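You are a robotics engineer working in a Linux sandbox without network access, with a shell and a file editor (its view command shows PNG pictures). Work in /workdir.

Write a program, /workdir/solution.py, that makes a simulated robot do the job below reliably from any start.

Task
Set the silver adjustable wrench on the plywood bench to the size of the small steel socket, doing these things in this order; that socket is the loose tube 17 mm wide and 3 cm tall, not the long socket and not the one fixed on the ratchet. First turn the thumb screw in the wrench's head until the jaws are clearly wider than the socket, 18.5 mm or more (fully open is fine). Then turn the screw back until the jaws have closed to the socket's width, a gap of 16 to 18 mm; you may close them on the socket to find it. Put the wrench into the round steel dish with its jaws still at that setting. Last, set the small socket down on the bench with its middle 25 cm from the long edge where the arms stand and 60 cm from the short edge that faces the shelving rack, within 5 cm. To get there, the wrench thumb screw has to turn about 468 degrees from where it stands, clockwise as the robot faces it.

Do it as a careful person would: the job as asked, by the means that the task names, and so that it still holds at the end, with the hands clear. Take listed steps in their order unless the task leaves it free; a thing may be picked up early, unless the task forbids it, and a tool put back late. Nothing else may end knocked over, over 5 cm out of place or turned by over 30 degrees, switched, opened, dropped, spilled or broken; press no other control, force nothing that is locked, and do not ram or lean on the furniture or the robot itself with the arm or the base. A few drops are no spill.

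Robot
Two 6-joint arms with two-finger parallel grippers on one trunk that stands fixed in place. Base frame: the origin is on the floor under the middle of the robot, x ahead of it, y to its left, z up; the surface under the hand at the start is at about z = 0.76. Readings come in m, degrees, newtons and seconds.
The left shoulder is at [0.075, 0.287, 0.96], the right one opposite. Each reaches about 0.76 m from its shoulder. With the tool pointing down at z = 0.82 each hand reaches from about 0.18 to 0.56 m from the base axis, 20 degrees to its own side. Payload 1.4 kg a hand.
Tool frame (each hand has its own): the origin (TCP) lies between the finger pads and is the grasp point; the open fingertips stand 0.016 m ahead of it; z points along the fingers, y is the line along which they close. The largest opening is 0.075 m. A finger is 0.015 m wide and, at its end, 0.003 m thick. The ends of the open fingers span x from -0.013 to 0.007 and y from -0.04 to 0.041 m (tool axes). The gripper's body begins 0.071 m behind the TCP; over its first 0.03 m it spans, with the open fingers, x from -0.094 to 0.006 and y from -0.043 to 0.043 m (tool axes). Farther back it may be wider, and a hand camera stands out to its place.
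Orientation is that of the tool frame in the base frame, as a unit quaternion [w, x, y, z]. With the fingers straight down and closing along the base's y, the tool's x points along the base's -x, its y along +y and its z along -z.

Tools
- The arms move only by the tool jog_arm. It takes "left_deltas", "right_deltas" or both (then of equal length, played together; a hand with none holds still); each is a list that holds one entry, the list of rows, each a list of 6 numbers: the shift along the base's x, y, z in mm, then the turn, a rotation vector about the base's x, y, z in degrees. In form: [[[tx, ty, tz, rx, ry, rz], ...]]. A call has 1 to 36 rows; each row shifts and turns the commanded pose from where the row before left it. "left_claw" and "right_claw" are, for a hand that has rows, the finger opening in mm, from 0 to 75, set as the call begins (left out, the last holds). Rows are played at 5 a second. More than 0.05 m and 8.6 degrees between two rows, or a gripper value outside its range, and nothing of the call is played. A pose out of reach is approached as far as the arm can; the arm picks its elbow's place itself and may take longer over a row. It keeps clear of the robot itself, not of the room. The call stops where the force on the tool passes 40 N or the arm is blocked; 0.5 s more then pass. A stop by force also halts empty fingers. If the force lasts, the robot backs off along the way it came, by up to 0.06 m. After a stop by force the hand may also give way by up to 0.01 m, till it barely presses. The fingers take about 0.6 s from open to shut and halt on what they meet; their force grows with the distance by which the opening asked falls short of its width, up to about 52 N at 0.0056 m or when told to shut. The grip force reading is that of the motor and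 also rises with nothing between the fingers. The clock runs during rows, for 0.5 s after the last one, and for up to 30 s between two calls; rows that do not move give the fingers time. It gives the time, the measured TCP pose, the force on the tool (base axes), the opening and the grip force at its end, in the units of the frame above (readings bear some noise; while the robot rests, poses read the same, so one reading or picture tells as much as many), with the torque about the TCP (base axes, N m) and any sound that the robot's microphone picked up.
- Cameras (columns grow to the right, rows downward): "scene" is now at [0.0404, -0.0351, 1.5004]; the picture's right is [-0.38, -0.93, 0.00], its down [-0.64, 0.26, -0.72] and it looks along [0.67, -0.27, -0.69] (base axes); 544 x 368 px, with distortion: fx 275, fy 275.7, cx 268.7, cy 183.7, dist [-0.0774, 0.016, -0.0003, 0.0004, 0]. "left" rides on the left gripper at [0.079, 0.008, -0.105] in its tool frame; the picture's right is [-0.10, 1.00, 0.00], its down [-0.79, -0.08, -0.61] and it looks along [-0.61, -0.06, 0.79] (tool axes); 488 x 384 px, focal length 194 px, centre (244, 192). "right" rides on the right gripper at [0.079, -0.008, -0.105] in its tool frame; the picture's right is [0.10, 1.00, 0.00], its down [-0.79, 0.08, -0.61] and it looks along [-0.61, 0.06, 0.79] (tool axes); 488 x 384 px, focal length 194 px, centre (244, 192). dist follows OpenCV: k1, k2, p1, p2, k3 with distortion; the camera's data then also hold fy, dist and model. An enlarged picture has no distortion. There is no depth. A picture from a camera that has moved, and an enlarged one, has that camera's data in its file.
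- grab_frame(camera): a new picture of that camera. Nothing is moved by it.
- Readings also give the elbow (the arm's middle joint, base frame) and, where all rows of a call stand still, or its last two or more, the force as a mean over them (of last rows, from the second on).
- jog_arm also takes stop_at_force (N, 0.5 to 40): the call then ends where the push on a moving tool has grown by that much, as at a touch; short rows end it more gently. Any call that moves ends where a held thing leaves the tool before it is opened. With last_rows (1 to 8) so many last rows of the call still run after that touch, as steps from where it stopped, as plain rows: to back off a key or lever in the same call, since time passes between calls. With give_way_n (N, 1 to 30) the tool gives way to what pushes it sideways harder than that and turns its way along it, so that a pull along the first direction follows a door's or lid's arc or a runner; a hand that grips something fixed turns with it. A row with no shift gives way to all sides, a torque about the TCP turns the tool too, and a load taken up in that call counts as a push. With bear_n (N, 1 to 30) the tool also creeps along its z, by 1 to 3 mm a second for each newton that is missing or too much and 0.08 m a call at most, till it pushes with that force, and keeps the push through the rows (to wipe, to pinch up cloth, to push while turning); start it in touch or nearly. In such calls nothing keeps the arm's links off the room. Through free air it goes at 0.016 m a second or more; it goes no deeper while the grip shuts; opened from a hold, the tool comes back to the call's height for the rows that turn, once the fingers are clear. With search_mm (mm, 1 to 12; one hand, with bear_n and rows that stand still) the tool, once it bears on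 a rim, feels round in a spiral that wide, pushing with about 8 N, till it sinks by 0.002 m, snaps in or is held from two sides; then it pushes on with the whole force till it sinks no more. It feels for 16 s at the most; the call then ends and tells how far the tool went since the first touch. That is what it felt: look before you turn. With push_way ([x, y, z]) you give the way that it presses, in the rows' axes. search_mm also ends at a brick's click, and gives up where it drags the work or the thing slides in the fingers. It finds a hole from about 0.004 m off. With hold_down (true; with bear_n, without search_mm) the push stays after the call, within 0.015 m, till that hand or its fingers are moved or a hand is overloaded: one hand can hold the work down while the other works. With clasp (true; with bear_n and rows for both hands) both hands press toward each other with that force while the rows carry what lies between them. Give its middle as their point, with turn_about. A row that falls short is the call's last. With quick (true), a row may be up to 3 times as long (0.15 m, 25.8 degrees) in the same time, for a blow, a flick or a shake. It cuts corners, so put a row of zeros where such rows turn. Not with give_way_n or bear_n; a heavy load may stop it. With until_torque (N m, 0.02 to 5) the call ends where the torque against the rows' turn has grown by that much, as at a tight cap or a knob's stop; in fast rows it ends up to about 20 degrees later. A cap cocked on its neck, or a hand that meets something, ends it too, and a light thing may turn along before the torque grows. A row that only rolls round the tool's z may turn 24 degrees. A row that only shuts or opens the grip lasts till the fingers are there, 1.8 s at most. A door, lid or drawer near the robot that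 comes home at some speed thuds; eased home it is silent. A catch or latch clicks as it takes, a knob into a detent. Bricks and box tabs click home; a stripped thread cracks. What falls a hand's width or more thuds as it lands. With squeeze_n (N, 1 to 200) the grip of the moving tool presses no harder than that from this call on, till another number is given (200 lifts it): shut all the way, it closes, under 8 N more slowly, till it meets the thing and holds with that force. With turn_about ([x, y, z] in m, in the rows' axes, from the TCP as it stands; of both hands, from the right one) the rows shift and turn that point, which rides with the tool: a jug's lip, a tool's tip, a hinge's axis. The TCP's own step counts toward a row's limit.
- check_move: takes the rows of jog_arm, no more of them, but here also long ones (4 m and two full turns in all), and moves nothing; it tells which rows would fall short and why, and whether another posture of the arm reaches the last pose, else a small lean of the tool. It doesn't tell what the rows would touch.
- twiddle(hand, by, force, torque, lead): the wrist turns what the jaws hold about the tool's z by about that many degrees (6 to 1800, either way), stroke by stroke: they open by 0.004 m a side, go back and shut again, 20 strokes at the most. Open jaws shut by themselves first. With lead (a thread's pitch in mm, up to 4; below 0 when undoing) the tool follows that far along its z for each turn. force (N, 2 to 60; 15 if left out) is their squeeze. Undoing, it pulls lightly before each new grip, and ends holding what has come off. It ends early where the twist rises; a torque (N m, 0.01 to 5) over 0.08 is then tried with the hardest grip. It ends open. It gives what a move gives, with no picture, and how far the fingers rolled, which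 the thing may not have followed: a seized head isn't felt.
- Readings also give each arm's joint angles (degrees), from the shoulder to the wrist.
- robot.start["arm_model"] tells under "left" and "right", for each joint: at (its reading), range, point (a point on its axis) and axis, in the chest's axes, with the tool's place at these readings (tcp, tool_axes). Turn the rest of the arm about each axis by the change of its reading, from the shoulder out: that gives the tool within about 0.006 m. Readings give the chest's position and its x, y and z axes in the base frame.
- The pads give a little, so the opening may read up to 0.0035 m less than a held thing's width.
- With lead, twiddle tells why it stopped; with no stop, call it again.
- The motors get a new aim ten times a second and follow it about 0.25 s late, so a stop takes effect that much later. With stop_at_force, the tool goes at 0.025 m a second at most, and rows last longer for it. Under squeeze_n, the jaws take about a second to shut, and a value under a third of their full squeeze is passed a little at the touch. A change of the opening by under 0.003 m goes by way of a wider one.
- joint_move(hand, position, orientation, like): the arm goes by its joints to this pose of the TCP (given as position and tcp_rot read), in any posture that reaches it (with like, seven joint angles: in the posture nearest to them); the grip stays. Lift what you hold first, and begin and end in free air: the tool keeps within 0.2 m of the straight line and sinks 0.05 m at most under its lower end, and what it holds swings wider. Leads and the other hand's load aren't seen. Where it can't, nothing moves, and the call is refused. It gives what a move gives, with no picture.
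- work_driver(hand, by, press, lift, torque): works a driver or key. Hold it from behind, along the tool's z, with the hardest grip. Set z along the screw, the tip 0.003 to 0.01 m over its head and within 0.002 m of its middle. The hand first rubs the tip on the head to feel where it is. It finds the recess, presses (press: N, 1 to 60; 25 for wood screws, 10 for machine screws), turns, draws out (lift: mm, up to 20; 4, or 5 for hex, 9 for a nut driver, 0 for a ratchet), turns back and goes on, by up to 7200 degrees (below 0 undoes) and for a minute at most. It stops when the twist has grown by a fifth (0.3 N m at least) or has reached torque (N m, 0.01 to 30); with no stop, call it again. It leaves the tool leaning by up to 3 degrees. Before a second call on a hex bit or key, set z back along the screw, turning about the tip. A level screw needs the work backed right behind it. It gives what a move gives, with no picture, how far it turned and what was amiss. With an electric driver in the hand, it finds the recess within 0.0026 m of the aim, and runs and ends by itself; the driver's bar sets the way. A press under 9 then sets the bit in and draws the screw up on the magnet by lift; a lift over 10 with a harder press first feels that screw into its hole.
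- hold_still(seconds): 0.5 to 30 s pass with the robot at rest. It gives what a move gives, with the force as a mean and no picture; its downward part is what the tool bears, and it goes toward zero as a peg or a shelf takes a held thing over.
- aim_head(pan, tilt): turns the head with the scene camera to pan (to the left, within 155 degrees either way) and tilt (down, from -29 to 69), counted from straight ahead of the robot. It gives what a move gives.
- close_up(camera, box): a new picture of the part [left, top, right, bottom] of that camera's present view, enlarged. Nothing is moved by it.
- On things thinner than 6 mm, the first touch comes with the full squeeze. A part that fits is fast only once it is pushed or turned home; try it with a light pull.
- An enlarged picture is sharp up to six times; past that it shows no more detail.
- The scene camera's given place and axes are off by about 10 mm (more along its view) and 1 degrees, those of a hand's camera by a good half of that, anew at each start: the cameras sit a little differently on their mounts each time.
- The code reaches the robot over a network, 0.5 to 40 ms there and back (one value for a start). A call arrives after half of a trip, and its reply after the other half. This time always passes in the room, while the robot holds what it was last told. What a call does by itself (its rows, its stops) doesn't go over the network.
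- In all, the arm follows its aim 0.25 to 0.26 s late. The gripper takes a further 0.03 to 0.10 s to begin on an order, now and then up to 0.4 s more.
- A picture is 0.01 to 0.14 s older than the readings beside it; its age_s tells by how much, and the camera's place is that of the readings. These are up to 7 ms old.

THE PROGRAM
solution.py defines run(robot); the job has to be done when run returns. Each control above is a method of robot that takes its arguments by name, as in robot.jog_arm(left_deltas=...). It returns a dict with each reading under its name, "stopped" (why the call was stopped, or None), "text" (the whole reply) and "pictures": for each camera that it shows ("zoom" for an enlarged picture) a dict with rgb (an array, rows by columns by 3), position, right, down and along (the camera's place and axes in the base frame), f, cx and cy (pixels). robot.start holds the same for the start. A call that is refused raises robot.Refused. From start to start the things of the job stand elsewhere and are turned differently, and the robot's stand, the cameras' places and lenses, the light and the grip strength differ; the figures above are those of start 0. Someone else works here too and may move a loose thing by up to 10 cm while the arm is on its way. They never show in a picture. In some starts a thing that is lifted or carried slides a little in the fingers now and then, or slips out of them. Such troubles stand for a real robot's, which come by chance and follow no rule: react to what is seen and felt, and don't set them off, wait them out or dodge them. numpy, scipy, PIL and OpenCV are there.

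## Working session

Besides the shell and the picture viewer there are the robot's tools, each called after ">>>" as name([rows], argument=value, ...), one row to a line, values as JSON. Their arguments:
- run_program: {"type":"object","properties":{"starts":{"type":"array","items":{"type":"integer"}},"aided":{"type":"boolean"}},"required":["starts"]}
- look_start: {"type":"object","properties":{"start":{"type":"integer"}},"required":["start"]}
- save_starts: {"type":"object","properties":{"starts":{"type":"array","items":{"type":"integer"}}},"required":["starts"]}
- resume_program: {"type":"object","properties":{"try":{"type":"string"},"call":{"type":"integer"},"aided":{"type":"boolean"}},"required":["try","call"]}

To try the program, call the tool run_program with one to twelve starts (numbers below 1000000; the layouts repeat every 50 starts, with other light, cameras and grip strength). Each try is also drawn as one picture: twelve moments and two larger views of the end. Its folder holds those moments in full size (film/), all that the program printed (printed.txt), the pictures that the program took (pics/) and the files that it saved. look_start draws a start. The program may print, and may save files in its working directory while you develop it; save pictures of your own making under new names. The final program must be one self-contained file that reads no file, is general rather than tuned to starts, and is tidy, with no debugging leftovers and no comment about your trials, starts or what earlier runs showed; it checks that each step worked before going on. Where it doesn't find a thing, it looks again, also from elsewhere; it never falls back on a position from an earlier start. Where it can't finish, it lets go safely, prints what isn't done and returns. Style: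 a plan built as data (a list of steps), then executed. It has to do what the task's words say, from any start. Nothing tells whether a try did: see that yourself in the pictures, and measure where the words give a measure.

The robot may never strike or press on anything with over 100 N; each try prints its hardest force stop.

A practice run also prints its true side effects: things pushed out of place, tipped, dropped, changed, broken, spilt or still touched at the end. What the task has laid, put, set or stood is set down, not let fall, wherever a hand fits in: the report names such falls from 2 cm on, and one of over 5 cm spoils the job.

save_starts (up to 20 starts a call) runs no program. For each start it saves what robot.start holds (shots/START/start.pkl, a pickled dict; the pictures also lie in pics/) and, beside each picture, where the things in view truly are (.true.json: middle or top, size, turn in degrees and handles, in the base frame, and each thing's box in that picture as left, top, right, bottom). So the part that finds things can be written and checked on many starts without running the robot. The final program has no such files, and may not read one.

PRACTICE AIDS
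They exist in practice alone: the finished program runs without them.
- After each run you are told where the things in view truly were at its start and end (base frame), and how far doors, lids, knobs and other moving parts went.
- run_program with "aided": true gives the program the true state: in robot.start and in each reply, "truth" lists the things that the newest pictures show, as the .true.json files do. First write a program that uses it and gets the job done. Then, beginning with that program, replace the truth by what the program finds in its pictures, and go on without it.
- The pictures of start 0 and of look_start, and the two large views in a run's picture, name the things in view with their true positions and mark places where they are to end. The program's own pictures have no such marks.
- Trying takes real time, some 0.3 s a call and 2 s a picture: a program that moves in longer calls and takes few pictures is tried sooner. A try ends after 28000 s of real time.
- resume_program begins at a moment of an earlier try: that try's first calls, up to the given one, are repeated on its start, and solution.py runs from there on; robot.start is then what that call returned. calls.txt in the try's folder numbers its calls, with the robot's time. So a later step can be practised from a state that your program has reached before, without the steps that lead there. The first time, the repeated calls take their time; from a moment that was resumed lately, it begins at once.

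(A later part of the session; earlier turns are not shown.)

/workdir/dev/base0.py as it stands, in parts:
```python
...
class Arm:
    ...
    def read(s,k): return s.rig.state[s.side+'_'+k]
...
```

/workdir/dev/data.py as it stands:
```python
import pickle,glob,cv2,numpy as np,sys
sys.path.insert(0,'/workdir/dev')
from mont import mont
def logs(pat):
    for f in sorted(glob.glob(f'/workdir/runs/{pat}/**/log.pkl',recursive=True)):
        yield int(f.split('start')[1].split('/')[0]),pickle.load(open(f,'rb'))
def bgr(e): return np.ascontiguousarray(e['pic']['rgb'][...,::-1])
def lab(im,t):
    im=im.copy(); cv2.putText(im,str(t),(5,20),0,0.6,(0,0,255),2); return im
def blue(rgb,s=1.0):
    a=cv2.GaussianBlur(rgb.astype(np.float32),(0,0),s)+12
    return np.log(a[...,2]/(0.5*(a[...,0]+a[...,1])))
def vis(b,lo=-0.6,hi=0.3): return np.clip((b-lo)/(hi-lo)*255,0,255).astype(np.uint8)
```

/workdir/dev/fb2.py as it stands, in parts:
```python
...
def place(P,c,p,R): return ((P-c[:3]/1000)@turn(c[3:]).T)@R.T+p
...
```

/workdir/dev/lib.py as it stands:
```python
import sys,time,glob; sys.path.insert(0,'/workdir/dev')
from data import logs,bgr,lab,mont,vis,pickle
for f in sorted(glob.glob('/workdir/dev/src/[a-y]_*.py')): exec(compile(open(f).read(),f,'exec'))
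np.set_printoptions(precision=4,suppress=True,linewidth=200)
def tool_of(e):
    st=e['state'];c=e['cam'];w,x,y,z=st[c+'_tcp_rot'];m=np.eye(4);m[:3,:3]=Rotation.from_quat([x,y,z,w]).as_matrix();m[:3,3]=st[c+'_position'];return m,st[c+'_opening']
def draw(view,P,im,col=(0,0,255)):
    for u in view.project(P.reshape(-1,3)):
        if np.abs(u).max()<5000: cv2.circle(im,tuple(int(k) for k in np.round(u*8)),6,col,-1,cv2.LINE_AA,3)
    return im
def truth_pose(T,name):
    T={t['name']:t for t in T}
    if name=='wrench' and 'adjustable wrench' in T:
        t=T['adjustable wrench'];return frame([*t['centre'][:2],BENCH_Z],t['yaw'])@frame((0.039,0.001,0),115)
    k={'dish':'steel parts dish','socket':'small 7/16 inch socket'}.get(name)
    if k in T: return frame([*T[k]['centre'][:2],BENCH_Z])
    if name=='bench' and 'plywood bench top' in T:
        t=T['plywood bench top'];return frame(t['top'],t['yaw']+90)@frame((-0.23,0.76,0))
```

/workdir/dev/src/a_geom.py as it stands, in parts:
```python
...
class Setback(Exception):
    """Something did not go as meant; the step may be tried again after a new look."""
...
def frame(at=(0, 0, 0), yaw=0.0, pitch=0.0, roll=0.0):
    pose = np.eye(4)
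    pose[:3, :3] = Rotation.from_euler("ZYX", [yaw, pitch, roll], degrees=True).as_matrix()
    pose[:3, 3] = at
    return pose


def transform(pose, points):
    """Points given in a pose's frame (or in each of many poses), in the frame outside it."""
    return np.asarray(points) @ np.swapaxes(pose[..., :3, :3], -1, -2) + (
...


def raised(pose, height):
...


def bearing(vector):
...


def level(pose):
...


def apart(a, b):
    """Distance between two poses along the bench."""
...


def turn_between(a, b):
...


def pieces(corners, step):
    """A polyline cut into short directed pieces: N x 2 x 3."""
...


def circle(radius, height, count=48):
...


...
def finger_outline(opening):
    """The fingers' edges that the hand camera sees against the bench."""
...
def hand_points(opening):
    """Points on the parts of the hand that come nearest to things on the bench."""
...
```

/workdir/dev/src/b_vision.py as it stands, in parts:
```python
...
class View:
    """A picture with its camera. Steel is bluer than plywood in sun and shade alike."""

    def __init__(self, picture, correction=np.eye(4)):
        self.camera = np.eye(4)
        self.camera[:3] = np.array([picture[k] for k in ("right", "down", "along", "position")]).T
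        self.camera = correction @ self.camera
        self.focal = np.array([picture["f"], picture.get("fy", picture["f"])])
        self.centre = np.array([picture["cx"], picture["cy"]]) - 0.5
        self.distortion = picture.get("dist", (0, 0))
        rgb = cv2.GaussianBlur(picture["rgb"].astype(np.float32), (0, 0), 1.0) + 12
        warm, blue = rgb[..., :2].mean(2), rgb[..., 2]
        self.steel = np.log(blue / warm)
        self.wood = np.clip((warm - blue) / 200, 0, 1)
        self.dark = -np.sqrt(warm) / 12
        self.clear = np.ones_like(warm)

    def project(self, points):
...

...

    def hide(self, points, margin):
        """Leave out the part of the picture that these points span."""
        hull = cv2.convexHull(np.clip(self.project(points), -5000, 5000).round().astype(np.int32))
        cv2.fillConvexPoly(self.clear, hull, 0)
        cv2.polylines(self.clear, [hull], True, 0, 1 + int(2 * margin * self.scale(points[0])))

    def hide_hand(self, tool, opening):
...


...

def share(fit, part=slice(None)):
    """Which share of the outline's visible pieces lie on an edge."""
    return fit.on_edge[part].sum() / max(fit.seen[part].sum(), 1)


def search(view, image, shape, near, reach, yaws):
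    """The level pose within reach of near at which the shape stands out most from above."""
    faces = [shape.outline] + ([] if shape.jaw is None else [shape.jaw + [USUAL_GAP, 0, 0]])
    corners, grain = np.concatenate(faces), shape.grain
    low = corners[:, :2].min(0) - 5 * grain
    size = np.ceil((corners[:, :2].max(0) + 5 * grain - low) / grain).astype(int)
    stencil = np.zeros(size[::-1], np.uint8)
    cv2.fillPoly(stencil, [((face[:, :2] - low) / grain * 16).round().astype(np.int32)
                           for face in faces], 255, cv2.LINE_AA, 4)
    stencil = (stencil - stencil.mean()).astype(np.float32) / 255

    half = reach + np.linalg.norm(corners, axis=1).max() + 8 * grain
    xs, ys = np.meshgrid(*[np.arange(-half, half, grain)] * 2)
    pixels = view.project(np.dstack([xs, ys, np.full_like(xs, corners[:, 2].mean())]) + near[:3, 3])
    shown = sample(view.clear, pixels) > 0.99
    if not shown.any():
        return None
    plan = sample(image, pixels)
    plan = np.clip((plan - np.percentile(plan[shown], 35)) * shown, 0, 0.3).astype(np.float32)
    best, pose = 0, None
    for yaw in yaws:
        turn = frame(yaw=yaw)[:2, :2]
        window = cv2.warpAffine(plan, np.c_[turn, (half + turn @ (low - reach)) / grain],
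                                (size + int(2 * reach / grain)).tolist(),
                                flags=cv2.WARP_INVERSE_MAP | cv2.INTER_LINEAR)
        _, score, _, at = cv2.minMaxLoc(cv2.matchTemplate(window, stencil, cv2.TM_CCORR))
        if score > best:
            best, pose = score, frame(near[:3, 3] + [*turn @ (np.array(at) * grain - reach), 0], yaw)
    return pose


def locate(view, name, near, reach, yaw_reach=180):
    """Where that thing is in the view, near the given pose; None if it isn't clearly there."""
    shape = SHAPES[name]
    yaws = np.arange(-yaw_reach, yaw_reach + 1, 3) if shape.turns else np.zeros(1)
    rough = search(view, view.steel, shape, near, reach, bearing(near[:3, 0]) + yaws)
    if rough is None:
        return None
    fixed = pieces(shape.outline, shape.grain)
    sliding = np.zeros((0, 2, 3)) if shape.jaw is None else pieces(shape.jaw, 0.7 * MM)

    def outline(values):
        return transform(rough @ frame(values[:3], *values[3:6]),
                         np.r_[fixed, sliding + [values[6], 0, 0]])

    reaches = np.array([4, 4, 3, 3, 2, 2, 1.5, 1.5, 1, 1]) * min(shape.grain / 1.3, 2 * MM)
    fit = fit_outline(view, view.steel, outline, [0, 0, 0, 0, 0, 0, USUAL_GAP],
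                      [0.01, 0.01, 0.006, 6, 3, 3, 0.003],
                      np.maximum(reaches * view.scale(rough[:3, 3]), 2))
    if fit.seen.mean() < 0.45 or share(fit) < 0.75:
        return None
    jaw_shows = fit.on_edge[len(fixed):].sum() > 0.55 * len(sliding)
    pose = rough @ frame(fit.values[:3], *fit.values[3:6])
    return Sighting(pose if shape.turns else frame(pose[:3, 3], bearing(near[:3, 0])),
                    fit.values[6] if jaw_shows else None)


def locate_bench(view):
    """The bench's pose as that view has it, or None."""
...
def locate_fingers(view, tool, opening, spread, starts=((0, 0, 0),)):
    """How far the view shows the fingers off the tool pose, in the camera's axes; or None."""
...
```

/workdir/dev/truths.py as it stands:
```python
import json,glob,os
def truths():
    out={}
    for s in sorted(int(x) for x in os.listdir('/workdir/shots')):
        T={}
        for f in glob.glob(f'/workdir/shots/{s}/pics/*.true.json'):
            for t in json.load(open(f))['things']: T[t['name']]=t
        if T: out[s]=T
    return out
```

View /workdir/dev/m.png

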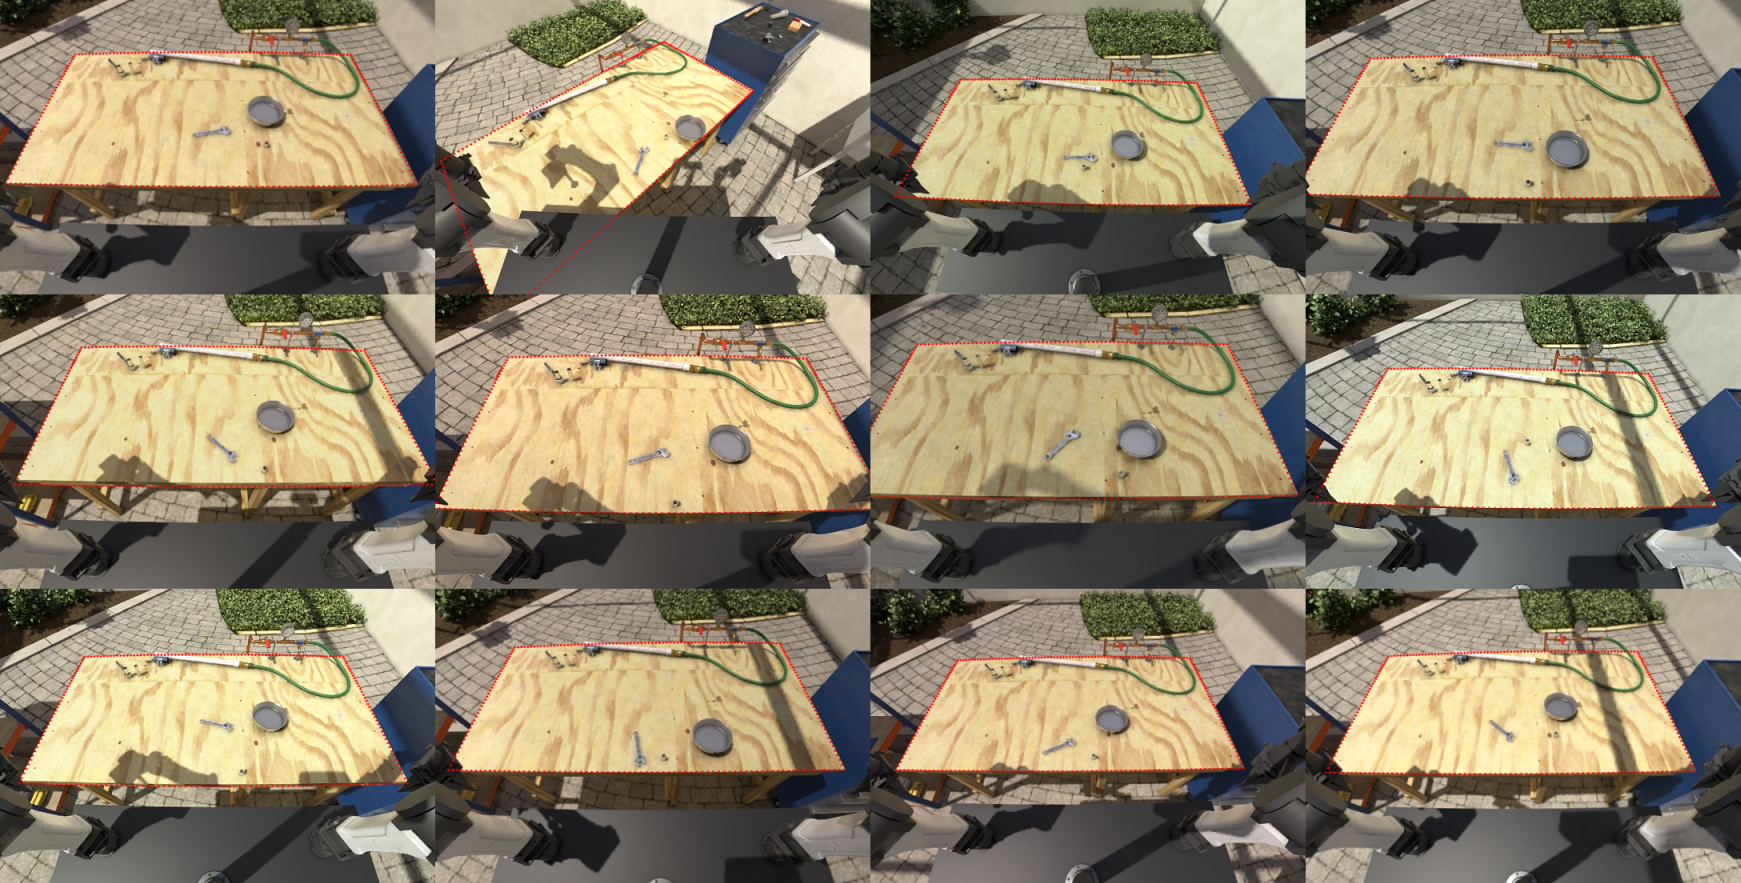

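```bash
cd /workdir && python3 - <<'E'
import re
p='dev/src/b_vision.py';s=open(p).read()
s=s.replace('''def search(view, image, shape, near, reach, yaws):
    """The level pose within reach of near at which the shape stands out most from above."""''','''def search(view, image, shape, near, reach, yaws):
    """The pose, shifted and turned from near in its own plane, where the shape stands out most."""''')
s=s.replace('''    pixels = view.project(np.dstack([xs, ys, np.full_like(xs, corners[:, 2].mean())]) + near[:3, 3])
''','''    pixels = view.project(transform(near, np.dstack([xs, ys, np.full_like(xs, corners[:, 2].mean())])))
''')
s=s.replace('''frame(near[:3, 3] + [*turn @ (np.array(at) * grain - reach), 0], yaw)''','''near @ frame((*turn @ (np.array(at) * grain - reach), 0), yaw)''')
s=s.replace('''def locate(view, name, near, reach, yaw_reach=180):''','''def locate(view, name, near, reach, yaw_reach=180, height_doubt=6 * MM):''')
s=s.replace("near, reach, bearing(near[:3, 0]) + yaws)","near, reach, yaws)")
s=s.replace("[0.01, 0.01, 0.006, 6, 3, 3, 0.003]","[0.01, 0.01, height_doubt, 6, 3, 3, 0.003]")
s=s.replace("share(fit) < 0.75:\n        return None\n    jaw","share(fit) < 0.8:\n        return None\n    jaw")
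s=s.replace('''def share(fit, part=slice(None)):
    """Which share of the outline's visible pieces lie on an edge."""
    return fit.on_edge[part].sum() / max(fit.seen[part].sum(), 1)''','''def share(fit):
    """Which share of the outline's visible pieces lie on an edge."""
    return fit.on_edge.sum() / max(fit.seen.sum(), 1)''')
s=s.replace('''    def __init__(self, picture, correction=np.eye(4)):
        self.camera = np.eye(4)
        self.camera[:3] = np.array([picture[k] for k in ("right", "down", "along", "position")]).T
        self.camera = correction @ self.camera
''','''    def __init__(self, picture, correction=np.eye(4)):
        self.camera = np.eye(4)
        self.camera[:3] = np.array([picture[k] for k in ("right", "down", "along", "position")]).T
        self.camera = correction @ self.camera
''')
s=s.replace('''    def hide(self, points, margin):''','''    def box_around(self, points):
        """A box of the picture's own shape, inside the picture, that holds these points."""
        size, pixels = np.array(self.clear.shape[::-1]), self.project(points)
        low, high = np.clip(pixels.min(0), 0, size), np.clip(pixels.max(0), 0, size)
        span = size * np.clip(((high - low) / size).max(), 1 / 6, 1)
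        corner = np.clip((low + high - span) / 2, 0, size - span)
        return [int(round(edge)) for edge in (*corner, *(corner + span))]

    def hide(self, points, margin):''')
open(p,'w').write(s)
E
cat > dev/src/c_arm.py <<'E'
# ---------------------------------------------------------------- arms

SHOULDER_OUT, UPPER_ARM, FOREARM, ELBOW_KINK, HAND_LINK = 0.020, 0.264, 0.2522, 13.76, 0.0739
WRIST_TO_TCP = np.array([0.044, 0, 0.1664])
# Swing, shoulder, elbow, wrist up and down, wrist sideways, roll.
JOINT_LOW = np.array([-140, -85, 21, -85, -85, -115])
JOINT_HIGH = np.array([140, 115, 170, 85, 85, 115])
JOINT_EASE = np.array([20, 20, 28, 10, 10, 20])     # a joint is at ease this far from its limits
OPEN, SHUT = 0.040, 0.0


class Arm:
    """One arm with its hand camera. Its joints stick, so moves are checked against the readings."""

    def __init__(self, robot, side):
        self.robot, self.side, self.reading = robot, side, robot.start
        points = np.array(robot.start["arm_model"][side]["point"]) + robot.start["chest position"]
        self.base = np.array([*points[0, :2], points[1, 2]])
        self.aim = self.pose
        self.resting_view = View(robot.start["pictures"][side])
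        self.mount = np.linalg.inv(self.pose) @ self.resting_view.camera
        self.mount_error = np.zeros(3)
        self.parked = self.loaded = False

    @property
    def pose(self):
        pose = frame(self.reading[self.side + "_position"])
        pose[:3, :3] = Rotation.from_quat(np.roll(self.reading[self.side + "_tcp_rot"], -1)).as_matrix()
        return pose

    @property
    def opening(self):
        return self.reading[self.side + "_opening"]

    def joints_for(self, poses):
        """Joint angles for one or many tool poses; out of reach, the elbow comes out straight."""
        flat = poses.reshape(-1, 4, 4)
        wrist = flat[:, :3, 3] - flat[:, :3, :3] @ WRIST_TO_TCP - self.base
        swing = np.arctan2(wrist[:, 1], wrist[:, 0])
        hand = Rotation.from_matrix(flat[:, :3, :3] @ frame(pitch=-90)[:3, :3])
        dip, side, roll = (Rotation.from_rotvec(np.outer(-swing, [0, 0, 1])) * hand).as_euler("YZX").T
        out = np.hypot(wrist[:, 0], wrist[:, 1]) - SHOULDER_OUT - HAND_LINK * np.cos(dip)
        up = wrist[:, 2] + HAND_LINK * np.sin(dip)
        bend = np.arccos(np.clip((out ** 2 + up ** 2 - UPPER_ARM ** 2 - FOREARM ** 2)
                                 / (2 * UPPER_ARM * FOREARM), -1, 1))
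        shoulder = np.arctan2(out, up) - np.arctan2(FOREARM * np.sin(bend), UPPER_ARM + FOREARM * np.cos(bend))
        elbow = bend + np.radians(ELBOW_KINK)
        joints = np.stack([swing, shoulder, elbow, dip - shoulder - elbow + np.pi / 2, side, roll], 1)
        return np.degrees(joints).reshape(*poses.shape[:-2], 6)

    def pose_at(self, joints):
        swing, shoulder, elbow, wrist, side, roll = joints
        return (frame(self.base, swing) @ frame((SHOULDER_OUT, 0, 0), pitch=shoulder - 90)
                @ frame((UPPER_ARM, 0, 0), pitch=elbow - ELBOW_KINK)
                @ frame((FOREARM, 0, 0), pitch=wrist + ELBOW_KINK)
                @ frame((HAND_LINK, 0, 0), side, roll=roll) @ frame(pitch=90) @ frame(WRIST_TO_TCP))

    def ease(self, poses):
        """From 1, with all joints at ease, to below 0 where a pose is out of reach."""
        joints = self.joints_for(poses)
        return np.minimum((np.minimum(joints - JOINT_LOW, JOINT_HIGH - joints) / JOINT_EASE).min(-1), 1)

    def play(self, poses, opening=None):
        self.parked = False
        claw = {} if opening is None else {self.side + "_claw": opening / MM}
        for first in range(0, len(poses), 36):
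            rows = []
            for pose in poses[first:first + 36]:
                rows.append(np.r_[(pose[:3, 3] - self.aim[:3, 3]) / MM, turn_between(self.aim, pose)].tolist())
                self.aim = pose
            self.reading = self.robot.jog_arm(**{self.side + "_deltas": [rows]}, **claw)
            if self.reading["stopped"]:
                self.aim = self.pose
                raise Setback(f"the {self.side} arm stopped: {self.reading['stopped']}")

    def set_fingers(self, opening):
        self.play([self.aim] * 5, opening)

    def glide(self, *targets, step=0.015):
        """Move in straight lines, by step a row at most."""
        poses = [self.aim]
        for target in targets:
            start = poses[-1]
            shift, turn = target[:3, 3] - start[:3, 3], turn_between(start, target)
            count = int(max(np.linalg.norm(shift) / step, np.linalg.norm(turn) / 6)) + 1
            for part in np.arange(1, count + 1) / count:
                pose = frame(start[:3, 3] + part * shift)
                pose[:3, :3] = Rotation.from_rotvec(part * turn, degrees=True).as_matrix() @ start[:3, :3]
                poses.append(pose)
        self.play(poses[1:])

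    def arc(self, start, end, step):
        """A path on which the joints turn evenly, no lower than a straight one, gentle at its ends."""
        first, last = self.joints_for(start), self.joints_for(end)

        def path(count):
            poses = [start]
            for part in 0.5 - 0.5 * np.cos(np.linspace(0, np.pi, count + 1)[1:-1]):
                poses.append(self.pose_at(first + part * (last - first)))
                poses[-1][2, 3] = start[2, 3] + part * (end[2, 3] - start[2, 3])
            return poses + [end]

        trial = path(12)
        fastest = max(max(np.linalg.norm(b[:3, 3] - a[:3, 3]) / step, np.linalg.norm(turn_between(a, b)) / 7)
                      for a, b in zip(trial, trial[1:]))
        return path(int(12 * fastest) + 2)[1:]

    def travel(self, target, opening=None):
        self.play(self.arc(self.aim, target, 0.04), opening)

    def settle(self, target, slack, tries=6):
        """Shift the aim until the tool reads within slack (tool axes) of the target's place."""
        for _ in range(tries):
            miss = (target[:3, 3] - self.pose[:3, 3]) @ target[:3, :3]
            if (abs(miss) < slack).all():
                return
            self.glide(frame(target[:3, :3] @ np.where(abs(miss) < 0.6 * np.array(slack), 0, miss)) @ self.aim)

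    def reach(self, target, slack=3 * MM):
        if self.ease(target) < 0:
            raise Setback(f"the place is out of the {self.side} arm's reach")
        self.glide(target)
        self.settle(target, slack)

    def touch_down(self):
        """Lower the hand until it, or what it holds, bears lightly on what is under it."""
        for _ in range(12):
            before = self.pose[2, 3]
            self.glide(raised(self.aim, -4 * MM))
            height = self.pose[2, 3]
            if before - height < 1.2 * MM and height - self.aim[2, 3] > 9 * MM:
                return
        raise Setback("nothing was felt under the hand")

    def park(self):
        """Rise clear of the things and go aside, out of the scene camera's view."""
        if not self.parked:
            self.glide(raised(self.aim, max(0, BENCH_Z + 0.095 - self.aim[2, 3])))
            side = np.sign(self.base[1])
            self.travel(frame((0.17, 0.47 * side, 1.0), 55 * side, 180))
            self.parked = True

    def view(self, points):
        """An enlarged picture that holds these points, and the tool's pose when it was taken."""
        self.resting_view.camera = self.pose @ self.mount @ frame(self.mount_error)
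        box = self.resting_view.box_around(points)
        view = View(self.robot.close_up(camera=self.side, box=box)["pictures"]["zoom"])
        tool = view.camera @ np.linalg.inv(self.mount)
        view.camera = view.camera @ frame(self.mount_error)
        return view, tool

    def sight_fingers(self, spread, starts=((0, 0, 0),)):
        """Correct the camera's place by where it sees the fingers; tells whether it saw them."""
        edges = transform(self.pose, finger_outline(self.opening)[:, 0])
        view, tool = self.view(np.r_[edges + 0.012, edges - 0.012])
        offset = locate_fingers(view, tool, self.opening, spread, starts)
        if offset is not None:
            self.mount_error -= offset
        return offset is not None


E
cat > dev/src/d_plan.py <<'E'
# ---------------------------------------------------------------- choosing holds and places

LOOK_HEIGHT = 0.07
Obstacle = namedtuple("Obstacle", "centre radius top")
Leg = namedtuple("Leg", "arm hold start end last")


def tip_down(along, lift, yaw, pitch, lean=0):
    """A tool pose whose fingertips' lowest corner is lift above the floor of the frame."""
    corner = 7 * MM * abs(np.sin(np.radians(pitch))) + OPEN / 3 * abs(np.sin(np.radians(lean)))
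    return (frame((along, 0, lift + corner), yaw, roll=lean) @ frame(pitch=180 - pitch)
            @ np.linalg.inv(FINGERTIP))


# Tool poses in the thing's frame, each with a cost for how awkward it is.
HOLDS = {
    "wrench": [(HANDLE @ tip_down(along, 0, yaw, pitch, lean),
                (along - 0.032) / 0.015 + (pitch / 20) ** 2 + abs(lean) / 3)
               for along in (0.032, 0.046, 0.060) for yaw in (0, 180)
               for pitch in (-10, 0, 10, 20, 30) for lean in (-10, 0, 10)],
    "socket": [(tip_down(0.012 * np.sin(np.radians(pitch)), 6 * MM, 0, pitch), (pitch / 20) ** 2)
               for pitch in (0, 10, 20, 28, 35)],
}
# Turns that leave a thing the same.
SPINS = {"wrench": np.eye(4)[None], "socket": np.array([frame(yaw=yaw) for yaw in range(0, 360, 15)])}
# The shut fingertip on the screw's crest, its y along the stroke that closes the jaws.
ON_SCREW = frame((0, 0, SCREW_CREST), pitch=180) @ np.linalg.inv(FINGERTIP)
# The wrench is longer than the dish is wide: its head goes to the floor, its tail over the rim.
IN_DISH = frame((-0.050, 0, DISH_FLOOR), pitch=-16) @ frame((0.036, 0, 0)) @ np.linalg.inv(HANDLE)


def obstacles(things, *left_out):
    """Upright cylinders round the things."""
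    found = []
    for name, pose in things.items():
        if name in left_out:
            continue
        if name == "wrench":
            spine = transform(pose @ HANDLE, [(along, 0, 0.011) for along in np.arange(-0.015, 0.11, 0.03)])
            found += [Obstacle(point[:2], 0.02, point[2]) for point in spine]
        else:
            rim = SHAPES[name].outline[0]
            found.append(Obstacle(pose[:2, 3], rim[0], BENCH_Z + rim[2]))
    return found


def room(poses, points, around):
    """For each pose, the least distance from these points of it to the obstacles."""
    points = transform(poses, points)
    least = np.ones(points.shape[:-2])
    for centre, radius, top in around:
        aside = np.hypot(points[..., 0] - centre[0], points[..., 1] - centre[1]) - radius
        least = np.minimum(least, np.maximum(aside, points[..., 2] - top).min(-1))
    return least


def footprint(name):
    return pieces(SHAPES[name].outline, 0.01)[:, 0] * [1, 1, 0]


def shortage(have, least, plenty):
    """A cost: nothing where there is plenty, infinite under the least that will do."""
    return np.where(have < least, np.inf, 4 * np.clip((plenty - have) / (plenty - least), 0, 1) ** 2)


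def strain(arm, tools, around):
    """The cost of bringing the open hand down to each of these poses."""
    ease = np.minimum(arm.ease(tools), arm.ease(raised(tools, LOOK_HEIGHT)))
    pitch = np.degrees(np.arcsin(np.clip(-tools[..., 2, 0], -1, 1)))
    cost = shortage(ease, 0, 1) + shortage(np.minimum(38 - pitch, pitch + 27), 0, 15) / 2
    cost[np.isfinite(cost)] += shortage(room(tools[np.isfinite(cost)], hand_points(OPEN), around), 0.006, 0.035)
    return cost


def crowding(name, poses, things, bench):
    """The cost of laying a thing on the bench at each of these poses."""
    from_edge = transform(np.linalg.inv(bench) @ poses, footprint(name))[..., 0].min(-1)
    return (shortage(room(poses, footprint(name), obstacles(things, name)), 0.025, 0.07)
            + shortage(from_edge, 0.03, 0.07))


def first_leg(name, goals, goal_costs, things, bench, arms, held=None):
    """The best way to take a thing to one of the goals, or to a place from which that is possible.

    With held, a leg whose hold has been taken already, only the place is chosen anew.
    """
    holds, hold_costs = (np.array(column) for column in zip(*HOLDS[name]))
    relays = np.array([frame((x, y, BENCH_Z), yaw) for x in np.arange(0.30, 0.52, 0.05)
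                       for y in np.arange(-0.15, 0.16, 0.06)
                       for yaw in (range(0, 360, 30) if SHAPES[name].turns else [0])])
    relay_costs = crowding(name, relays, things, bench)
    ends = np.r_[goals, relays[np.isfinite(relay_costs)]]
    end_costs = np.r_[goal_costs, relay_costs[np.isfinite(relay_costs)]]
    around = obstacles(things, name)

    def table(arm, places):
        """Costs by place, spin and hold. A place above the bench lies in the dish."""
        tools = places[:, None, None] @ SPINS[name][:, None] @ holds
        in_dish = places[:, 2, 3] > BENCH_Z + DISH_FLOOR
        costs = np.empty(tools.shape[:3])
        for chosen, near in ((~in_dish, around), (in_dish, obstacles(things, name, "dish"))):
            if chosen.any():
                costs[chosen] = strain(arm, tools[chosen], near)
        return costs

    puts = [table(arm, ends) for arm in arms]
    onward = np.full(len(ends), 100.0)
    for put in (put.min(1) for put in puts):
        finish = (put[:len(goals)] + goal_costs[:, None]).min(0) + hold_costs
        onward = np.minimum(onward, 6 + (put + finish).min(1))
    onward[:len(goals)] = 0
    best, leg = np.inf if held else 100.0, None
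    for arm, put in zip(arms, puts):
        if held:
            take = np.where((holds == held.hold).all((1, 2)) & (arm is held.arm), 0, np.inf)[None]
        else:
            take = table(arm, things[name][None])[0] + hold_costs
        total = put + take.min(0) + (end_costs + onward)[:, None, None]
        end, spin, hold = np.unravel_index(total.argmin(), total.shape)
        if total.min() < best:
            best = total.min()
            leg = Leg(arm, holds[hold], things[name] @ SPINS[name][take[:, hold].argmin()],
                      ends[end] @ SPINS[name][spin], end < len(goals))
    if leg is None:
        raise Setback(f"neither arm has a way to move the {name}")
    return leg


def work_places(arm):
    """Poses of the wrench in which a stroke over the screw needs only the arm's swing."""
    inward = -np.sign(arm.base[1])
    return np.array([frame((*arm.base[:2], BENCH_Z), inward * swing) @ frame((out, 0, 0))
                     for swing in range(-10, 66, 5) for out in (0.37, 0.40, 0.43, 0.46)])


def suits_stroking(arm, wrench, around):
    outward = transform(np.linalg.inv(level(wrench)), arm.base)[:2] * -1
    return (0.33 < np.linalg.norm(outward) < 0.485 and abs(bearing(outward)) < 17
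            and room(wrench @ ON_SCREW, hand_points(SHUT), around) > 0.015)


E
cat > dev/src/e_job.py <<'E'
# ---------------------------------------------------------------- the job

HEAD_POSES = ((0, 58), (-14, 54), (14, 62))
HOVER = 6 * MM                      # the fingertip waits this far above the screw
LEAD_IN, STROKE_END = 1 * MM, {-1: 4.3 * MM, 1: 5 * MM}


class Job:
    def __init__(self, robot):
        self.robot = robot
        self.arms = [Arm(robot, "left"), Arm(robot, "right")]
        self.scene = self.bench = None
        self.scene_error = np.eye(4)
        self.things = {}
        self.wrench_stowed = False
        self.setting = None

    # ------------------------------------------------------------ looking

    def calibrate(self):
        """Find where each hand camera sits, from its picture of the fingers."""
        starts = [(x * MM, y * MM, 0) for x in (-8, -4, 0, 4, 8) for y in (-8, -4, 0, 4, 8)]
        for arm in self.arms:
            for shift in ((0, 0, 0), (0.05, 0.05, -0.05), (0.03, -0.1, 0), (-0.05, 0.05, 0.03)):
                arm.glide(frame(shift) @ arm.aim)
                arm.set_fingers(OPEN + 0.005)
                if arm.sight_fingers([0.006, 0.006, 0.008], starts):
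                    break
            else:
                raise Setback(f"the {arm.side} camera does not show its fingers")

    def find_bench(self, head_poses=HEAD_POSES):
        """Find the bench's edges. Its top is level and of known height, which trues the camera."""
        self.park()
        for pan, tilt in head_poses:
            self.robot.aim_head(pan=pan, tilt=tilt)
            self.scene = View(self.robot.grab_frame(camera="scene")["pictures"]["scene"])
            bench = locate_bench(self.scene)
            if bench is not None:
                about_camera = frame(self.scene.camera[:3, 3])
                upright = frame()
                upright[:3, :3] = level(bench)[:3, :3] @ bench[:3, :3].T
                upright = about_camera @ upright @ np.linalg.inv(about_camera)
                self.scene_error = raised(upright, BENCH_Z - (upright @ bench)[2, 3])
                self.bench = self.scene_error @ bench
                return
        raise Setback("the bench's edges were not found")

    def survey(self):
        """Find the things with the scene camera, turning the head if some stay hidden."""
        self.park()
        for turn in range(len(HEAD_POSES)):
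            if turn:
                self.find_bench(HEAD_POSES[turn:])
            missing = self.scan()
            if not missing:
                return
        raise Setback("not found: " + ", ".join(missing))

    def scan(self):
        """Look where the things last were, then all over the bench's front; tells what is missing."""
        missing = [name for name in SHAPES if not (name == "wrench" and self.wrench_stowed)]
        spots = [(0.47, -0.07), (0.38, 0.14), (0.38, -0.24), (0.62, 0.14), (0.62, -0.24), (0.47, -0.07)]
        if self.things:
            spots.insert(0, np.mean([pose[:2, 3] for pose in self.things.values()], 0))
        for spot in spots:
            near = frame((*spot, BENCH_Z))
            box = self.scene.box_around(transform(near, circle(0.21, 0)))
            view = View(self.robot.close_up(camera="scene", box=box)["pictures"]["zoom"], self.scene_error)
            front = np.array([(0, 0, 0), (0, -BENCH_LENGTH, 0), (0.52, -BENCH_LENGTH, 0), (0.52, 0, 0)])
            view.keep(transform(self.bench, front))
            for name in SHAPES:
                seen = locate(view, name, near, 0.28, height_doubt=1 * MM) if name in missing else None
                if seen:
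                    self.note(name, frame((*seen.pose[:2, 3], BENCH_Z), bearing(seen.pose[:3, 0])))
                    missing.remove(name)
                if name in missing:
                    break
                view.hide(transform(self.things[name], SHAPES[name].outline), 6 * MM)
            if not missing:
                break
        return missing

    def note(self, name, pose):
        if name == "dish" and self.wrench_stowed:
            self.things["wrench"] = frame(pose[:3, 3] - self.things[name][:3, 3]) @ self.things["wrench"]
        self.things[name] = pose

    def look(self, arm, name, near, reach):
        """Find a thing near where it is expected, with the hand camera."""
        outline = SHAPES[name].outline
        for margin in (reach + 5 * MM, reach + 0.03):
            view, tool = arm.view(transform(near, (outline[:, None] + circle(margin, 0, 8)).reshape(-1, 3)))
            view.hide_hand(tool, arm.opening)
            seen = locate(view, name, near, margin - 5 * MM, 15)
            if seen:
                return seen
        raise Setback(f"the {name} is not where it was")

    def approach(self, arm, name, pose, hold, opening, heights):
        """Come down over a thing in stages, finding it anew at each; gives its pose."""
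        self.park(but=arm)
        arm.travel(raised(pose @ hold, LOOK_HEIGHT), opening)
        seen = self.look(arm, name, pose, 0.03).pose
        self.agree_with_hand(frame((*(seen[:2, 3] - pose[:2, 3]), 0)))
        for height in heights:
            arm.reach(raised(seen @ hold, height))
            seen = self.look(arm, name, seen, 0.012).pose
        return seen

    def agree_with_hand(self, shift):
        """Shift all that the scene camera has seen to where the hand camera finds it."""
        self.scene_error, self.bench = shift @ self.scene_error, shift @ self.bench
        self.things = {name: shift @ pose for name, pose in self.things.items()}

    def look_round(self, arm, name, hold):
        """See what stands near the loaded hand; gives the names of the things seen."""
        under = frame((*arm.pose[:2, 3], BENCH_Z))
        view, tool = arm.view(transform(under, circle(0.13, 0.03)))
        view.hide_hand(tool, arm.opening)
        load = tool @ np.linalg.inv(hold)
        view.hide(transform(load, SHAPES[name].outline[8:15] if name == "wrench" else SHAPES[name].outline), 6 * MM)
        names = []
        for other in ("dish", "socket"):
            seen = locate(view, other, under, 0.12) if other != name else None
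            if seen:
                self.note(other, frame((*seen.pose[:2, 3], BENCH_Z)))
                names.append(other)
        return names

    # ------------------------------------------------------------ moving things

    def park(self, but=None):
        for arm in self.arms:
            if arm is not but:
                arm.park()

    def pick(self, name, leg):
        arm = leg.arm
        pose = self.approach(arm, name, leg.start, leg.hold, OPEN, [{"wrench": 0.022, "socket": 0.034}[name]])
        arm.reach(pose @ leg.hold, np.array([3, 2.5, 1.5]) * MM)
        arm.set_fingers(SHUT)
        arm.loaded = True
        self.check_grip(arm, name)

    def check_grip(self, arm, name):
        if not 0.010 < arm.opening < 0.021:
            raise Setback(f"the {name} is not in the fingers")

    def carry(self, name, leg):
        """Take the load over the leg's end, as low as the things on the way allow."""
        arm, end = leg.arm, leg.end @ leg.hold
        points = np.r_[hand_points(OPEN), transform(np.linalg.inv(leg.hold), footprint(name))]
        lift = arm.aim[2, 3] - BENCH_Z - leg.hold[2, 3]
        for height in (0.025, 0.038, 0.050, 0.062, LOOK_HEIGHT):
            start = raised(arm.aim, max(0, height - lift))
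            path = arm.arc(start, raised(end, height), 0.025)
            if room(np.array(path), points, obstacles(self.things, name)).min() > 0.018:
                break
        arm.glide(start, step=0.01)
        arm.play(path)
        self.check_grip(arm, name)

    def set_down(self, name, leg):
        arm = leg.arm
        arm.reach(raised(leg.end @ leg.hold, 0.012))
        arm.touch_down()
        self.check_grip(arm, name)
        arm.set_fingers(OPEN)
        arm.loaded = False
        arm.glide(raised(arm.aim, 0.05), step=0.01)
        self.things[name] = leg.end

    def move(self, name, goals):
        """Take a thing to one of goals(), or as far as one hand can; tells whether it got there."""
        leg = first_leg(name, *goals(), self.things, self.bench, self.arms)
        self.pick(name, leg)
        for _ in range(4):
            leg = first_leg(name, *goals(), self.things, self.bench, self.arms, leg)
            self.carry(name, leg)
            before = dict(self.things)
            self.look_round(leg.arm, name, leg.hold)
            shifts = {other: apart(before[other], self.things[other]) for other in before}
            if max(shifts.values()) < 0.02:
                break
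        if leg.end[2, 3] > BENCH_Z + DISH_FLOOR:
            leg = leg._replace(end=self.things["dish"] @ np.linalg.inv(before["dish"]) @ leg.end)
        self.set_down(name, leg)
        return leg.last

    def let_go(self):
        """Set down whatever a hand still holds and take both hands away."""
        for arm in self.arms:
            if arm.loaded and arm.opening > 0.004:
                arm.glide(raised(arm.aim, min(0, BENCH_Z + 0.045 - arm.aim[2, 3])), step=0.005)
                arm.touch_down()
            if arm.loaded:
                arm.set_fingers(OPEN)
                arm.loaded = False
            arm.park()

    # ------------------------------------------------------------ the thumb screw

    def lay_out_wrench(self):
        """Lay the wrench where an arm can stroke its screw; gives that arm."""
        def goals():
            places = [work_places(arm) for arm in self.arms]
            costs = [crowding("wrench", poses, self.things, self.bench) + extra
                     + strain(arm, poses @ ON_SCREW, obstacles(self.things, "wrench"))
                     for arm, poses, extra in zip(self.arms, places, (3, 0))]
            return np.concatenate(places), np.concatenate(costs)

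        for _ in range(4):
            self.survey()
            for arm in self.arms[::-1]:
                if suits_stroking(arm, self.things["wrench"], obstacles(self.things, "wrench")):
                    return arm
            self.move("wrench", goals)
        raise Setback("the wrench could not be laid out for turning")

    def inspect(self, arm, wrench):
        """The wrench's pose and gap, seen from just above the screw."""
        for margin in (0.008, 0.02):
            head = np.r_[WRENCH_BODY[WRENCH_BODY[:, 1] < 0.03], transform(HANDLE, [(0.04, 0, 0.008)])]
            view, tool = arm.view(transform(wrench, (head[:, None] + circle(margin, 0, 8)).reshape(-1, 3)))
            offset = locate_fingers(view, tool, SHUT, [1.5 * MM, 0.3 * MM, 0.1 * MM])
            if offset is not None:
                arm.mount_error -= offset
                view.camera = view.camera @ frame(-offset)
            view.hide_hand(tool, SHUT)
            seen = locate(view, "wrench", wrench, margin, 12)
            if seen and seen.gap is not None:
                return seen
        raise Setback("the wrench's jaws are not in sight")

    def set_jaws(self, least, most):
        """Roll the screw with the fingertip until the gap lies between least and most."""
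        if self.setting is None:
            arm = self.lay_out_wrench()
            wrench = self.approach(arm, "wrench", self.things["wrench"], ON_SCREW, SHUT, [0.025])
            arm.reach(raised(wrench @ ON_SCREW, HOVER), 2 * MM)
        else:
            arm, wrench = self.setting
        self.setting = None
        drift, press, last_gap = np.array([-2 * MM, 0, 0]), 13 * MM, None
        for _ in range(40):
            wrench, gap = self.inspect(arm, wrench)
            if least <= gap <= most:
                self.things["wrench"] = frame((*wrench[:2, 3], BENCH_Z), bearing(wrench[:3, 0]))
                self.setting = arm, wrench
                return
            if last_gap is not None and abs(gap - last_gap) < 0.12 * MM:
                press = min(press + 2 * MM, 24 * MM)
            drift = self.stroke(arm, wrench @ ON_SCREW, 1 if gap > most else -1, drift, press)
            last_gap = gap
        raise Setback("the screw does not follow the fingertip")

    def stroke(self, arm, crest, way, drift, press):
        """One stroke: toward the handle (way 1) closes the jaws, toward the jaws (-1) opens them.

        Gives how far the fingertip drifted on coming down, to be allowed for next time.
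        """
        def off_crest():
            return transform(np.linalg.inv(crest), arm.pose[:3, 3]) * [1, 1, 0]

        landing = crest @ frame(np.array([0, -way * LEAD_IN, 0]) - drift)
        turned = crest.copy()
        turned[:3, 3] = arm.aim[:3, 3]
        if np.linalg.norm(turn_between(arm.aim, turned)) > 4:
            arm.glide(turned)
        arm.settle(raised(landing, HOVER), np.array([2, 0.5, 3]) * MM, 8)
        above, before = arm.aim, off_crest()
        arm.glide(raised(above, crest[2, 3] - press - above[2, 3]), step=0.008)
        drift = (drift + off_crest() - before) / 2
        for extra in (1.5 * MM, 0.5 * MM, 0.5 * MM):
            left = STROKE_END[way] - way * off_crest()[1]
            if left < 0.8 * MM:
                break
            arm.glide(arm.aim @ frame((0, way * (left + extra), 0)), step=2 * MM)
        arm.glide(raised(arm.aim, above[2, 3] - arm.aim[2, 3]), raised(arm.aim, above[2, 3] - arm.aim[2, 3]),
                  above, step=0.012)
        return drift

    # ------------------------------------------------------------ putting away

    def stow_wrench(self):
        def goals():
            poses = np.array([self.things["dish"] @ frame(yaw=yaw) @ IN_DISH for yaw in range(0, 360, 10)])
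            tails = transform(poses @ HANDLE, [(WRENCH_TAIL, 0, 0)])[:, 0, :2]
            return poses, shortage(np.linalg.norm(tails - self.things["socket"][:2, 3], axis=1), 0.03, 0.13)

        self.setting = None
        for _ in range(3):
            self.survey()
            if self.move("wrench", goals):
                self.wrench_stowed = True
                return
        raise Setback("the wrench did not get to the dish")

    def place_socket(self, from_long_edge, from_short_edge):
        def spot():
            return self.bench @ frame((from_long_edge, -from_short_edge, 0))

        def goals():
            return spot()[None], np.zeros(1)

        for _ in range(5):
            self.survey()
            if apart(self.things["socket"], spot()) < 0.022:
                return
            self.move("socket", goals)
        raise Setback("the socket did not get to its place")


# ---------------------------------------------------------------- the plan

Step = namedtuple("Step", "words action arguments")
PLAN = [
    Step("calibrate the hand cameras", Job.calibrate, ()),
    Step("find the bench", Job.find_bench, ()),
    Step("open the jaws", Job.set_jaws, (0.0198, 0.0225)),
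    Step("close the jaws to the socket's width", Job.set_jaws, (0.0165, 0.0173)),
    Step("put the wrench into the dish", Job.stow_wrench, ()),
    Step("set the socket down at its place", Job.place_socket, (0.25, 0.60)),
    Step("take the hands away", Job.park, ()),
]
ATTEMPTS = 6


def run(robot):
    job = Job(robot)
    for index, step in enumerate(PLAN):
        for _ in range(ATTEMPTS):
            try:
                step.action(job, *step.arguments)
                break
            except (Setback, robot.Refused) as trouble:
                print(f"Setback while trying to {step.words}: {trouble}")
                job.let_go()
        else:
            print("Not done: " + "; ".join(left.words for left in PLAN[index:]))
            return
    print("Done.")
E
python3 - <<'E'
p='/workdir/dev/src/b_vision.py';s=open(p).read()
s=s.replace('''    def hide(self, points, margin):
        """Leave out the part of the picture that these points span."""
        hull = cv2.convexHull(np.clip(self.project(points), -5000, 5000).round().astype(np.int32))
        cv2.fillConvexPoly(self.clear, hull, 0)
''','''    def hull(self, points):
        return cv2.convexHull(np.clip(self.project(points), -5000, 5000).round().astype(np.int32))

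    def hide(self, points, margin):
        """Leave out the part of the picture that these points span."""
        hull = self.hull(points)
        cv2.fillConvexPoly(self.clear, hull, 0)
''')
open(p,'w').write(s)
p='/workdir/dev/src/e_job.py';s=open(p).read()
s=s.replace('''            front = np.array([(0, 0, 0), (0, -BENCH_LENGTH, 0), (0.52, -BENCH_LENGTH, 0), (0.52, 0, 0)])
            view.keep(transform(self.bench, front))
''','''            for inner, outer in ((-0.03, -0.4), (0.54, 1.2)):
                view.hide(transform(self.bench, [(x, y, 0) for x in (inner, outer) for y in (-0.1, -1.4)]), 0)
''')
open(p,'w').write(s)
E
cat > dev/t4.py <<'E'
exec(open('/workdir/dev/lib.py').read())
from truths import truths
T=truths()
class Rb: pass
errs=[]
for s,t in T.items():
    rb=Rb();rb.start=pickle.load(open(f'/workdir/shots/{s}/start.pkl','rb'))
    job=Job(rb)
    errs.append([np.abs(a.pose_at(a.joints_for(a.pose))-a.pose).max() for a in job.arms]+[np.abs(np.abs(a.joints_for(a.pose))-np.abs(np.array(rb.start[a.side+'_joint angles'])[[0,1,3,4,5,6]]-[0,0,0,0,90,0])).max() for a in job.arms])
    job.things={n:truth_pose(t.values(),n) for n in SHAPES};job.bench=truth_pose(t.values(),'bench')
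    out=[]
    def move(name,goals):
        t0=time.time();leg=first_leg(name,*goals(),job.things,job.bench,job.arms)
        a=leg.start@leg.hold;b=leg.end@leg.hold
        out.append(f"{name[0]}{leg.arm.side[0].upper()} p{np.degrees(np.arcsin(-a[2,0])):.0f}/{np.degrees(np.arcsin(-b[2,0])):.0f} l{np.degrees(np.arcsin(a[2,1])):.0f} e{leg.arm.ease(a):.1f}/{leg.arm.ease(b):.1f}"+('' if leg.last else ' VIA'))
        job.things[name]=leg.end;return leg.last
    job.move=move;job.survey=lambda:None
    try:
        arm=job.lay_out_wrench();out.append('['+arm.side+']');job.stow_wrench();job.place_socket(0.25,0.6)
    except Setback as e: out.append(str(e))
    print(s,' | '.join(out))
print(np.max(errs,0))
E
time python3 dev/t4.py
```

```text
0 wL p30/30 l0 e1.0/1.0 | [right] | wR p20/36 l0 e1.0/1.0 | sR p0/0 l0 e1.0/1.0 VIA | sL p20/20 l0 e1.0/1.0
1 wL p0/0 l0 e1.0/1.0 | [right] | wR p10/26 l0 e1.0/1.0 | sL p35/35 l0 e1.0/1.0
2 wL p10/10 l0 e1.0/1.0 | [right] | wR p10/26 l0 e1.0/1.0 | sL p20/20 l0 e1.0/1.0
3 wL p0/0 l0 e0.6/1.0 | [right] | wR p20/36 l0 e1.0/1.0 | sL p35/35 l0 e1.0/1.0
4 [right] | wR p10/26 l0 e1.0/1.0 | sL p0/0 l0 e1.0/1.0
5 wL p29/29 l10 e0.9/1.0 | [right] | wR p0/16 l0 e1.0/1.0 | sL p20/20 l0 e1.0/1.0
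6 wL p20/20 l0 e1.0/1.0 | [right] | wR p0/16 l0 e1.0/1.0 | sL p20/20 l0 e1.0/1.0
7 wL p10/10 l0 e1.0/1.0 | [right] | wR p0/16 l0 e1.0/1.0 | sL p0/0 l0 e1.0/1.0
8 wR p0/0 l0 e1.0/1.0 | [right] | wR p0/16 l0 e1.0/1.0 | sL p20/20 l0 e1.0/1.0
9 wL p29/29 l10 e1.0/1.0 | [right] | wR p20/36 l0 e1.0/1.0 | sL p28/28 l0 e1.0/1.0
10 wR p10/10 l0 e1.0/1.0 | [right] | wR p10/26 l0 e1.0/1.0 | sL p20/20 l0 e1.0/1.0
11 [left] | wL p20/36 l0 e1.0/1.0 | sL p0/0 l0 e1.0/1.0
12 wL p0/0 l0 e0.9/1.0 | [left] | wL p10/26 l0 e1.0/1.0 | sL p0/0 l0 e1.0/1.0
13 [right] | wR p0/16 l0 e1.0/1.0 | sL p0/0 l0 e1.0/1.0
14 wR p10/10 l0 e1.0/1.0 | [right] | wR p0/16 l0 e1.0/1.0 | sL p0/0 l0 e1.0/1.0
15 [right] | wR p0/16 l0 e1.0/1.0 | sR p20/20 l0 e1.0/1.0 VIA | sL p0/0 l0 e1.0/1.0
16 [left] | wL p0/0 l0 e1.0/1.0 VIA | wR p10/26 l0 e0.9/1.0 | sL p0/0 l0 e0.9/1.0
17 wL p20/20 l0 e1.0/1.0 | [right] | wR p10/26 l0 e1.0/1.0 | sL p0/0 l0 e1.0/1.0
19 wL p0/0 l0 e1.0/1.0 | [right] | wR p0/16 l0 e1.0/1.0 | sL p0/0 l0 e1.0/1.0
20 wL p10/10 l0 e1.0/1.0 | [right] | wR p20/36 l0 e1.0/1.0 | sL p20/20 l0 e1.0/1.0
21 wL p20/20 l0 e1.0/0.8 VIA | wL p0/0 l0 e1.0/1.0 | [left] | wL p0/16 l0 e1.0/1.0 | sL p20/20 l0 e1.0/1.0
22 wL p0/0 l0 e1.0/1.0 | [right] | wR p0/16 l0 e1.0/1.0 | sL p0/0 l0 e0.9/1.0
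23 wR p0/0 l0 e1.0/1.0 | [right] | wR p0/16 l0 e1.0/1.0 | sL p0/0 l0 e1.0/1.0
24 wL p0/0 l0 e1.0/1.0 | [right] | wR p0/16 l0 e1.0/1.0 | sL p20/20 l0 e1.0/1.0
25 [right] | wR p0/16 l0 e1.0/1.0 | sL p28/28 l0 e1.0/1.0
26 [left] | wR p0/16 l0 e1.0/1.0 | sL p20/20 l0 e1.0/1.0
27 wL p0/0 l0 e1.0/1.0 | [right] | wR p0/16 l0 e1.0/1.0 | sL p0/0 l0 e0.9/1.0
28 wL p0/0 l0 e1.0/1.0 | [right] | wR p0/16 l0 e1.0/1.0 | sL p20/20 l0 e1.0/1.0
29 [right] | wR p0/16 l0 e1.0/1.0 | sL p0/0 l0 e1.0/1.0
30 wL p-10/-10 l0 e1.0/0.3 | [left] | wL p10/26 l0 e1.0/0.9 | sL p0/0 l0 e1.0/1.0
31 wR p20/20 l0 e0.9/1.0 | [right] | wR p0/16 l0 e1.0/1.0 | sL p0/0 l0 e1.0/1.0
32 wL p0/0 l0 e1.0/1.0 | [right] | wR p0/16 l0 e1.0/1.0 | sL p0/0 l0 e1.0/1.0
33 [left] | wR p20/36 l0 e1.0/1.0 | sL p20/20 l0 e1.0/1.0
34 wL p0/0 l0 e1.0/1.0 | [right] | wR p0/16 l0 e1.0/1.0 | sL p0/0 l0 e1.0/1.0
35 wR p10/10 l0 e1.0/1.0 | [right] | wR p0/16 l0 e1.0/1.0 | sL p20/20 l0 e1.0/1.0
36 wL p10/10 l0 e1.0/1.0 | [right] | wR p0/16 l0 e1.0/1.0 | sL p0/0 l0 e0.8/1.0
37 wL p10/10 l0 e1.0/1.0 | [right] | wR p10/26 l0 e1.0/1.0 | sL p28/28 l0 e1.0/1.0
38 wL p0/0 l0 e1.0/1.0 | [right] | wR p0/16 l0 e1.0/1.0 | sL p0/0 l0 e1.0/1.0
39 wR p10/10 l-10 e1.0/1.0 | [right] | wR p10/26 l0 e1.0/1.0 | sL p20/20 l0 e1.0/1.0
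40 wL p0/0 l0 e1.0/1.0 | [right] | wR p0/16 l0 e1.0/1.0 | sL p0/0 l0 e1.0/1.0
41 [left] | wR p20/36 l0 e1.0/1.0 | sL p0/0 l0 e1.0/1.0
42 wR p10/10 l0 e1.0/1.0 | [right] | wR p0/16 l0 e1.0/1.0 | sL p0/0 l0 e1.0/1.0
43 wR p30/30 l0 e1.0/1.0 | [right] | wR p0/16 l0 e1.0/1.0 | sL p35/35 l0 e1.0/1.0
44 wR p10/10 l0 e1.0/1.0 | [right] | wR p0/16 l0 e1.0/1.0 | sL p20/20 l0 e1.0/1.0
45 wL p0/0 l0 e1.0/1.0 | [right] | wR p0/16 l0 e1.0/1.0 | sL p20/20 l0 e1.0/1.0
46 wL p30/30 l0 e1.0/1.0 | [right] | wR p0/16 l0 e1.0/1.0 | sL p0/0 l0 e1.0/1.0
47 wL p20/20 l0 e1.0/1.0 | [right] | wR p10/26 l0 e1.0/1.0 | sL p0/0 l0 e1.0/1.0
48 wR p0/0 l0 e1.0/1.0 | [right] | wR p0/16 l0 e1.0/1.0 | sL p0/0 l0 e1.0/1.0
49 wL p20/20 l0 e1.0/1.0 | [left] | wL p0/0 l0 e1.0/1.0 VIA | wR p20/4 l0 e1.0/1.0 | sL p28/28 l0 e1.0/1.0
68 wR p0/0 l0 e1.0/1.0 | [right] | wR p0/16 l0 e1.0/1.0 | sL p28/28 l0 e1.0/1.0
[0.     0.     0.1946 0.2222]
real	0m24.509s
user	0m23.754s
sys	0m0.756s
```

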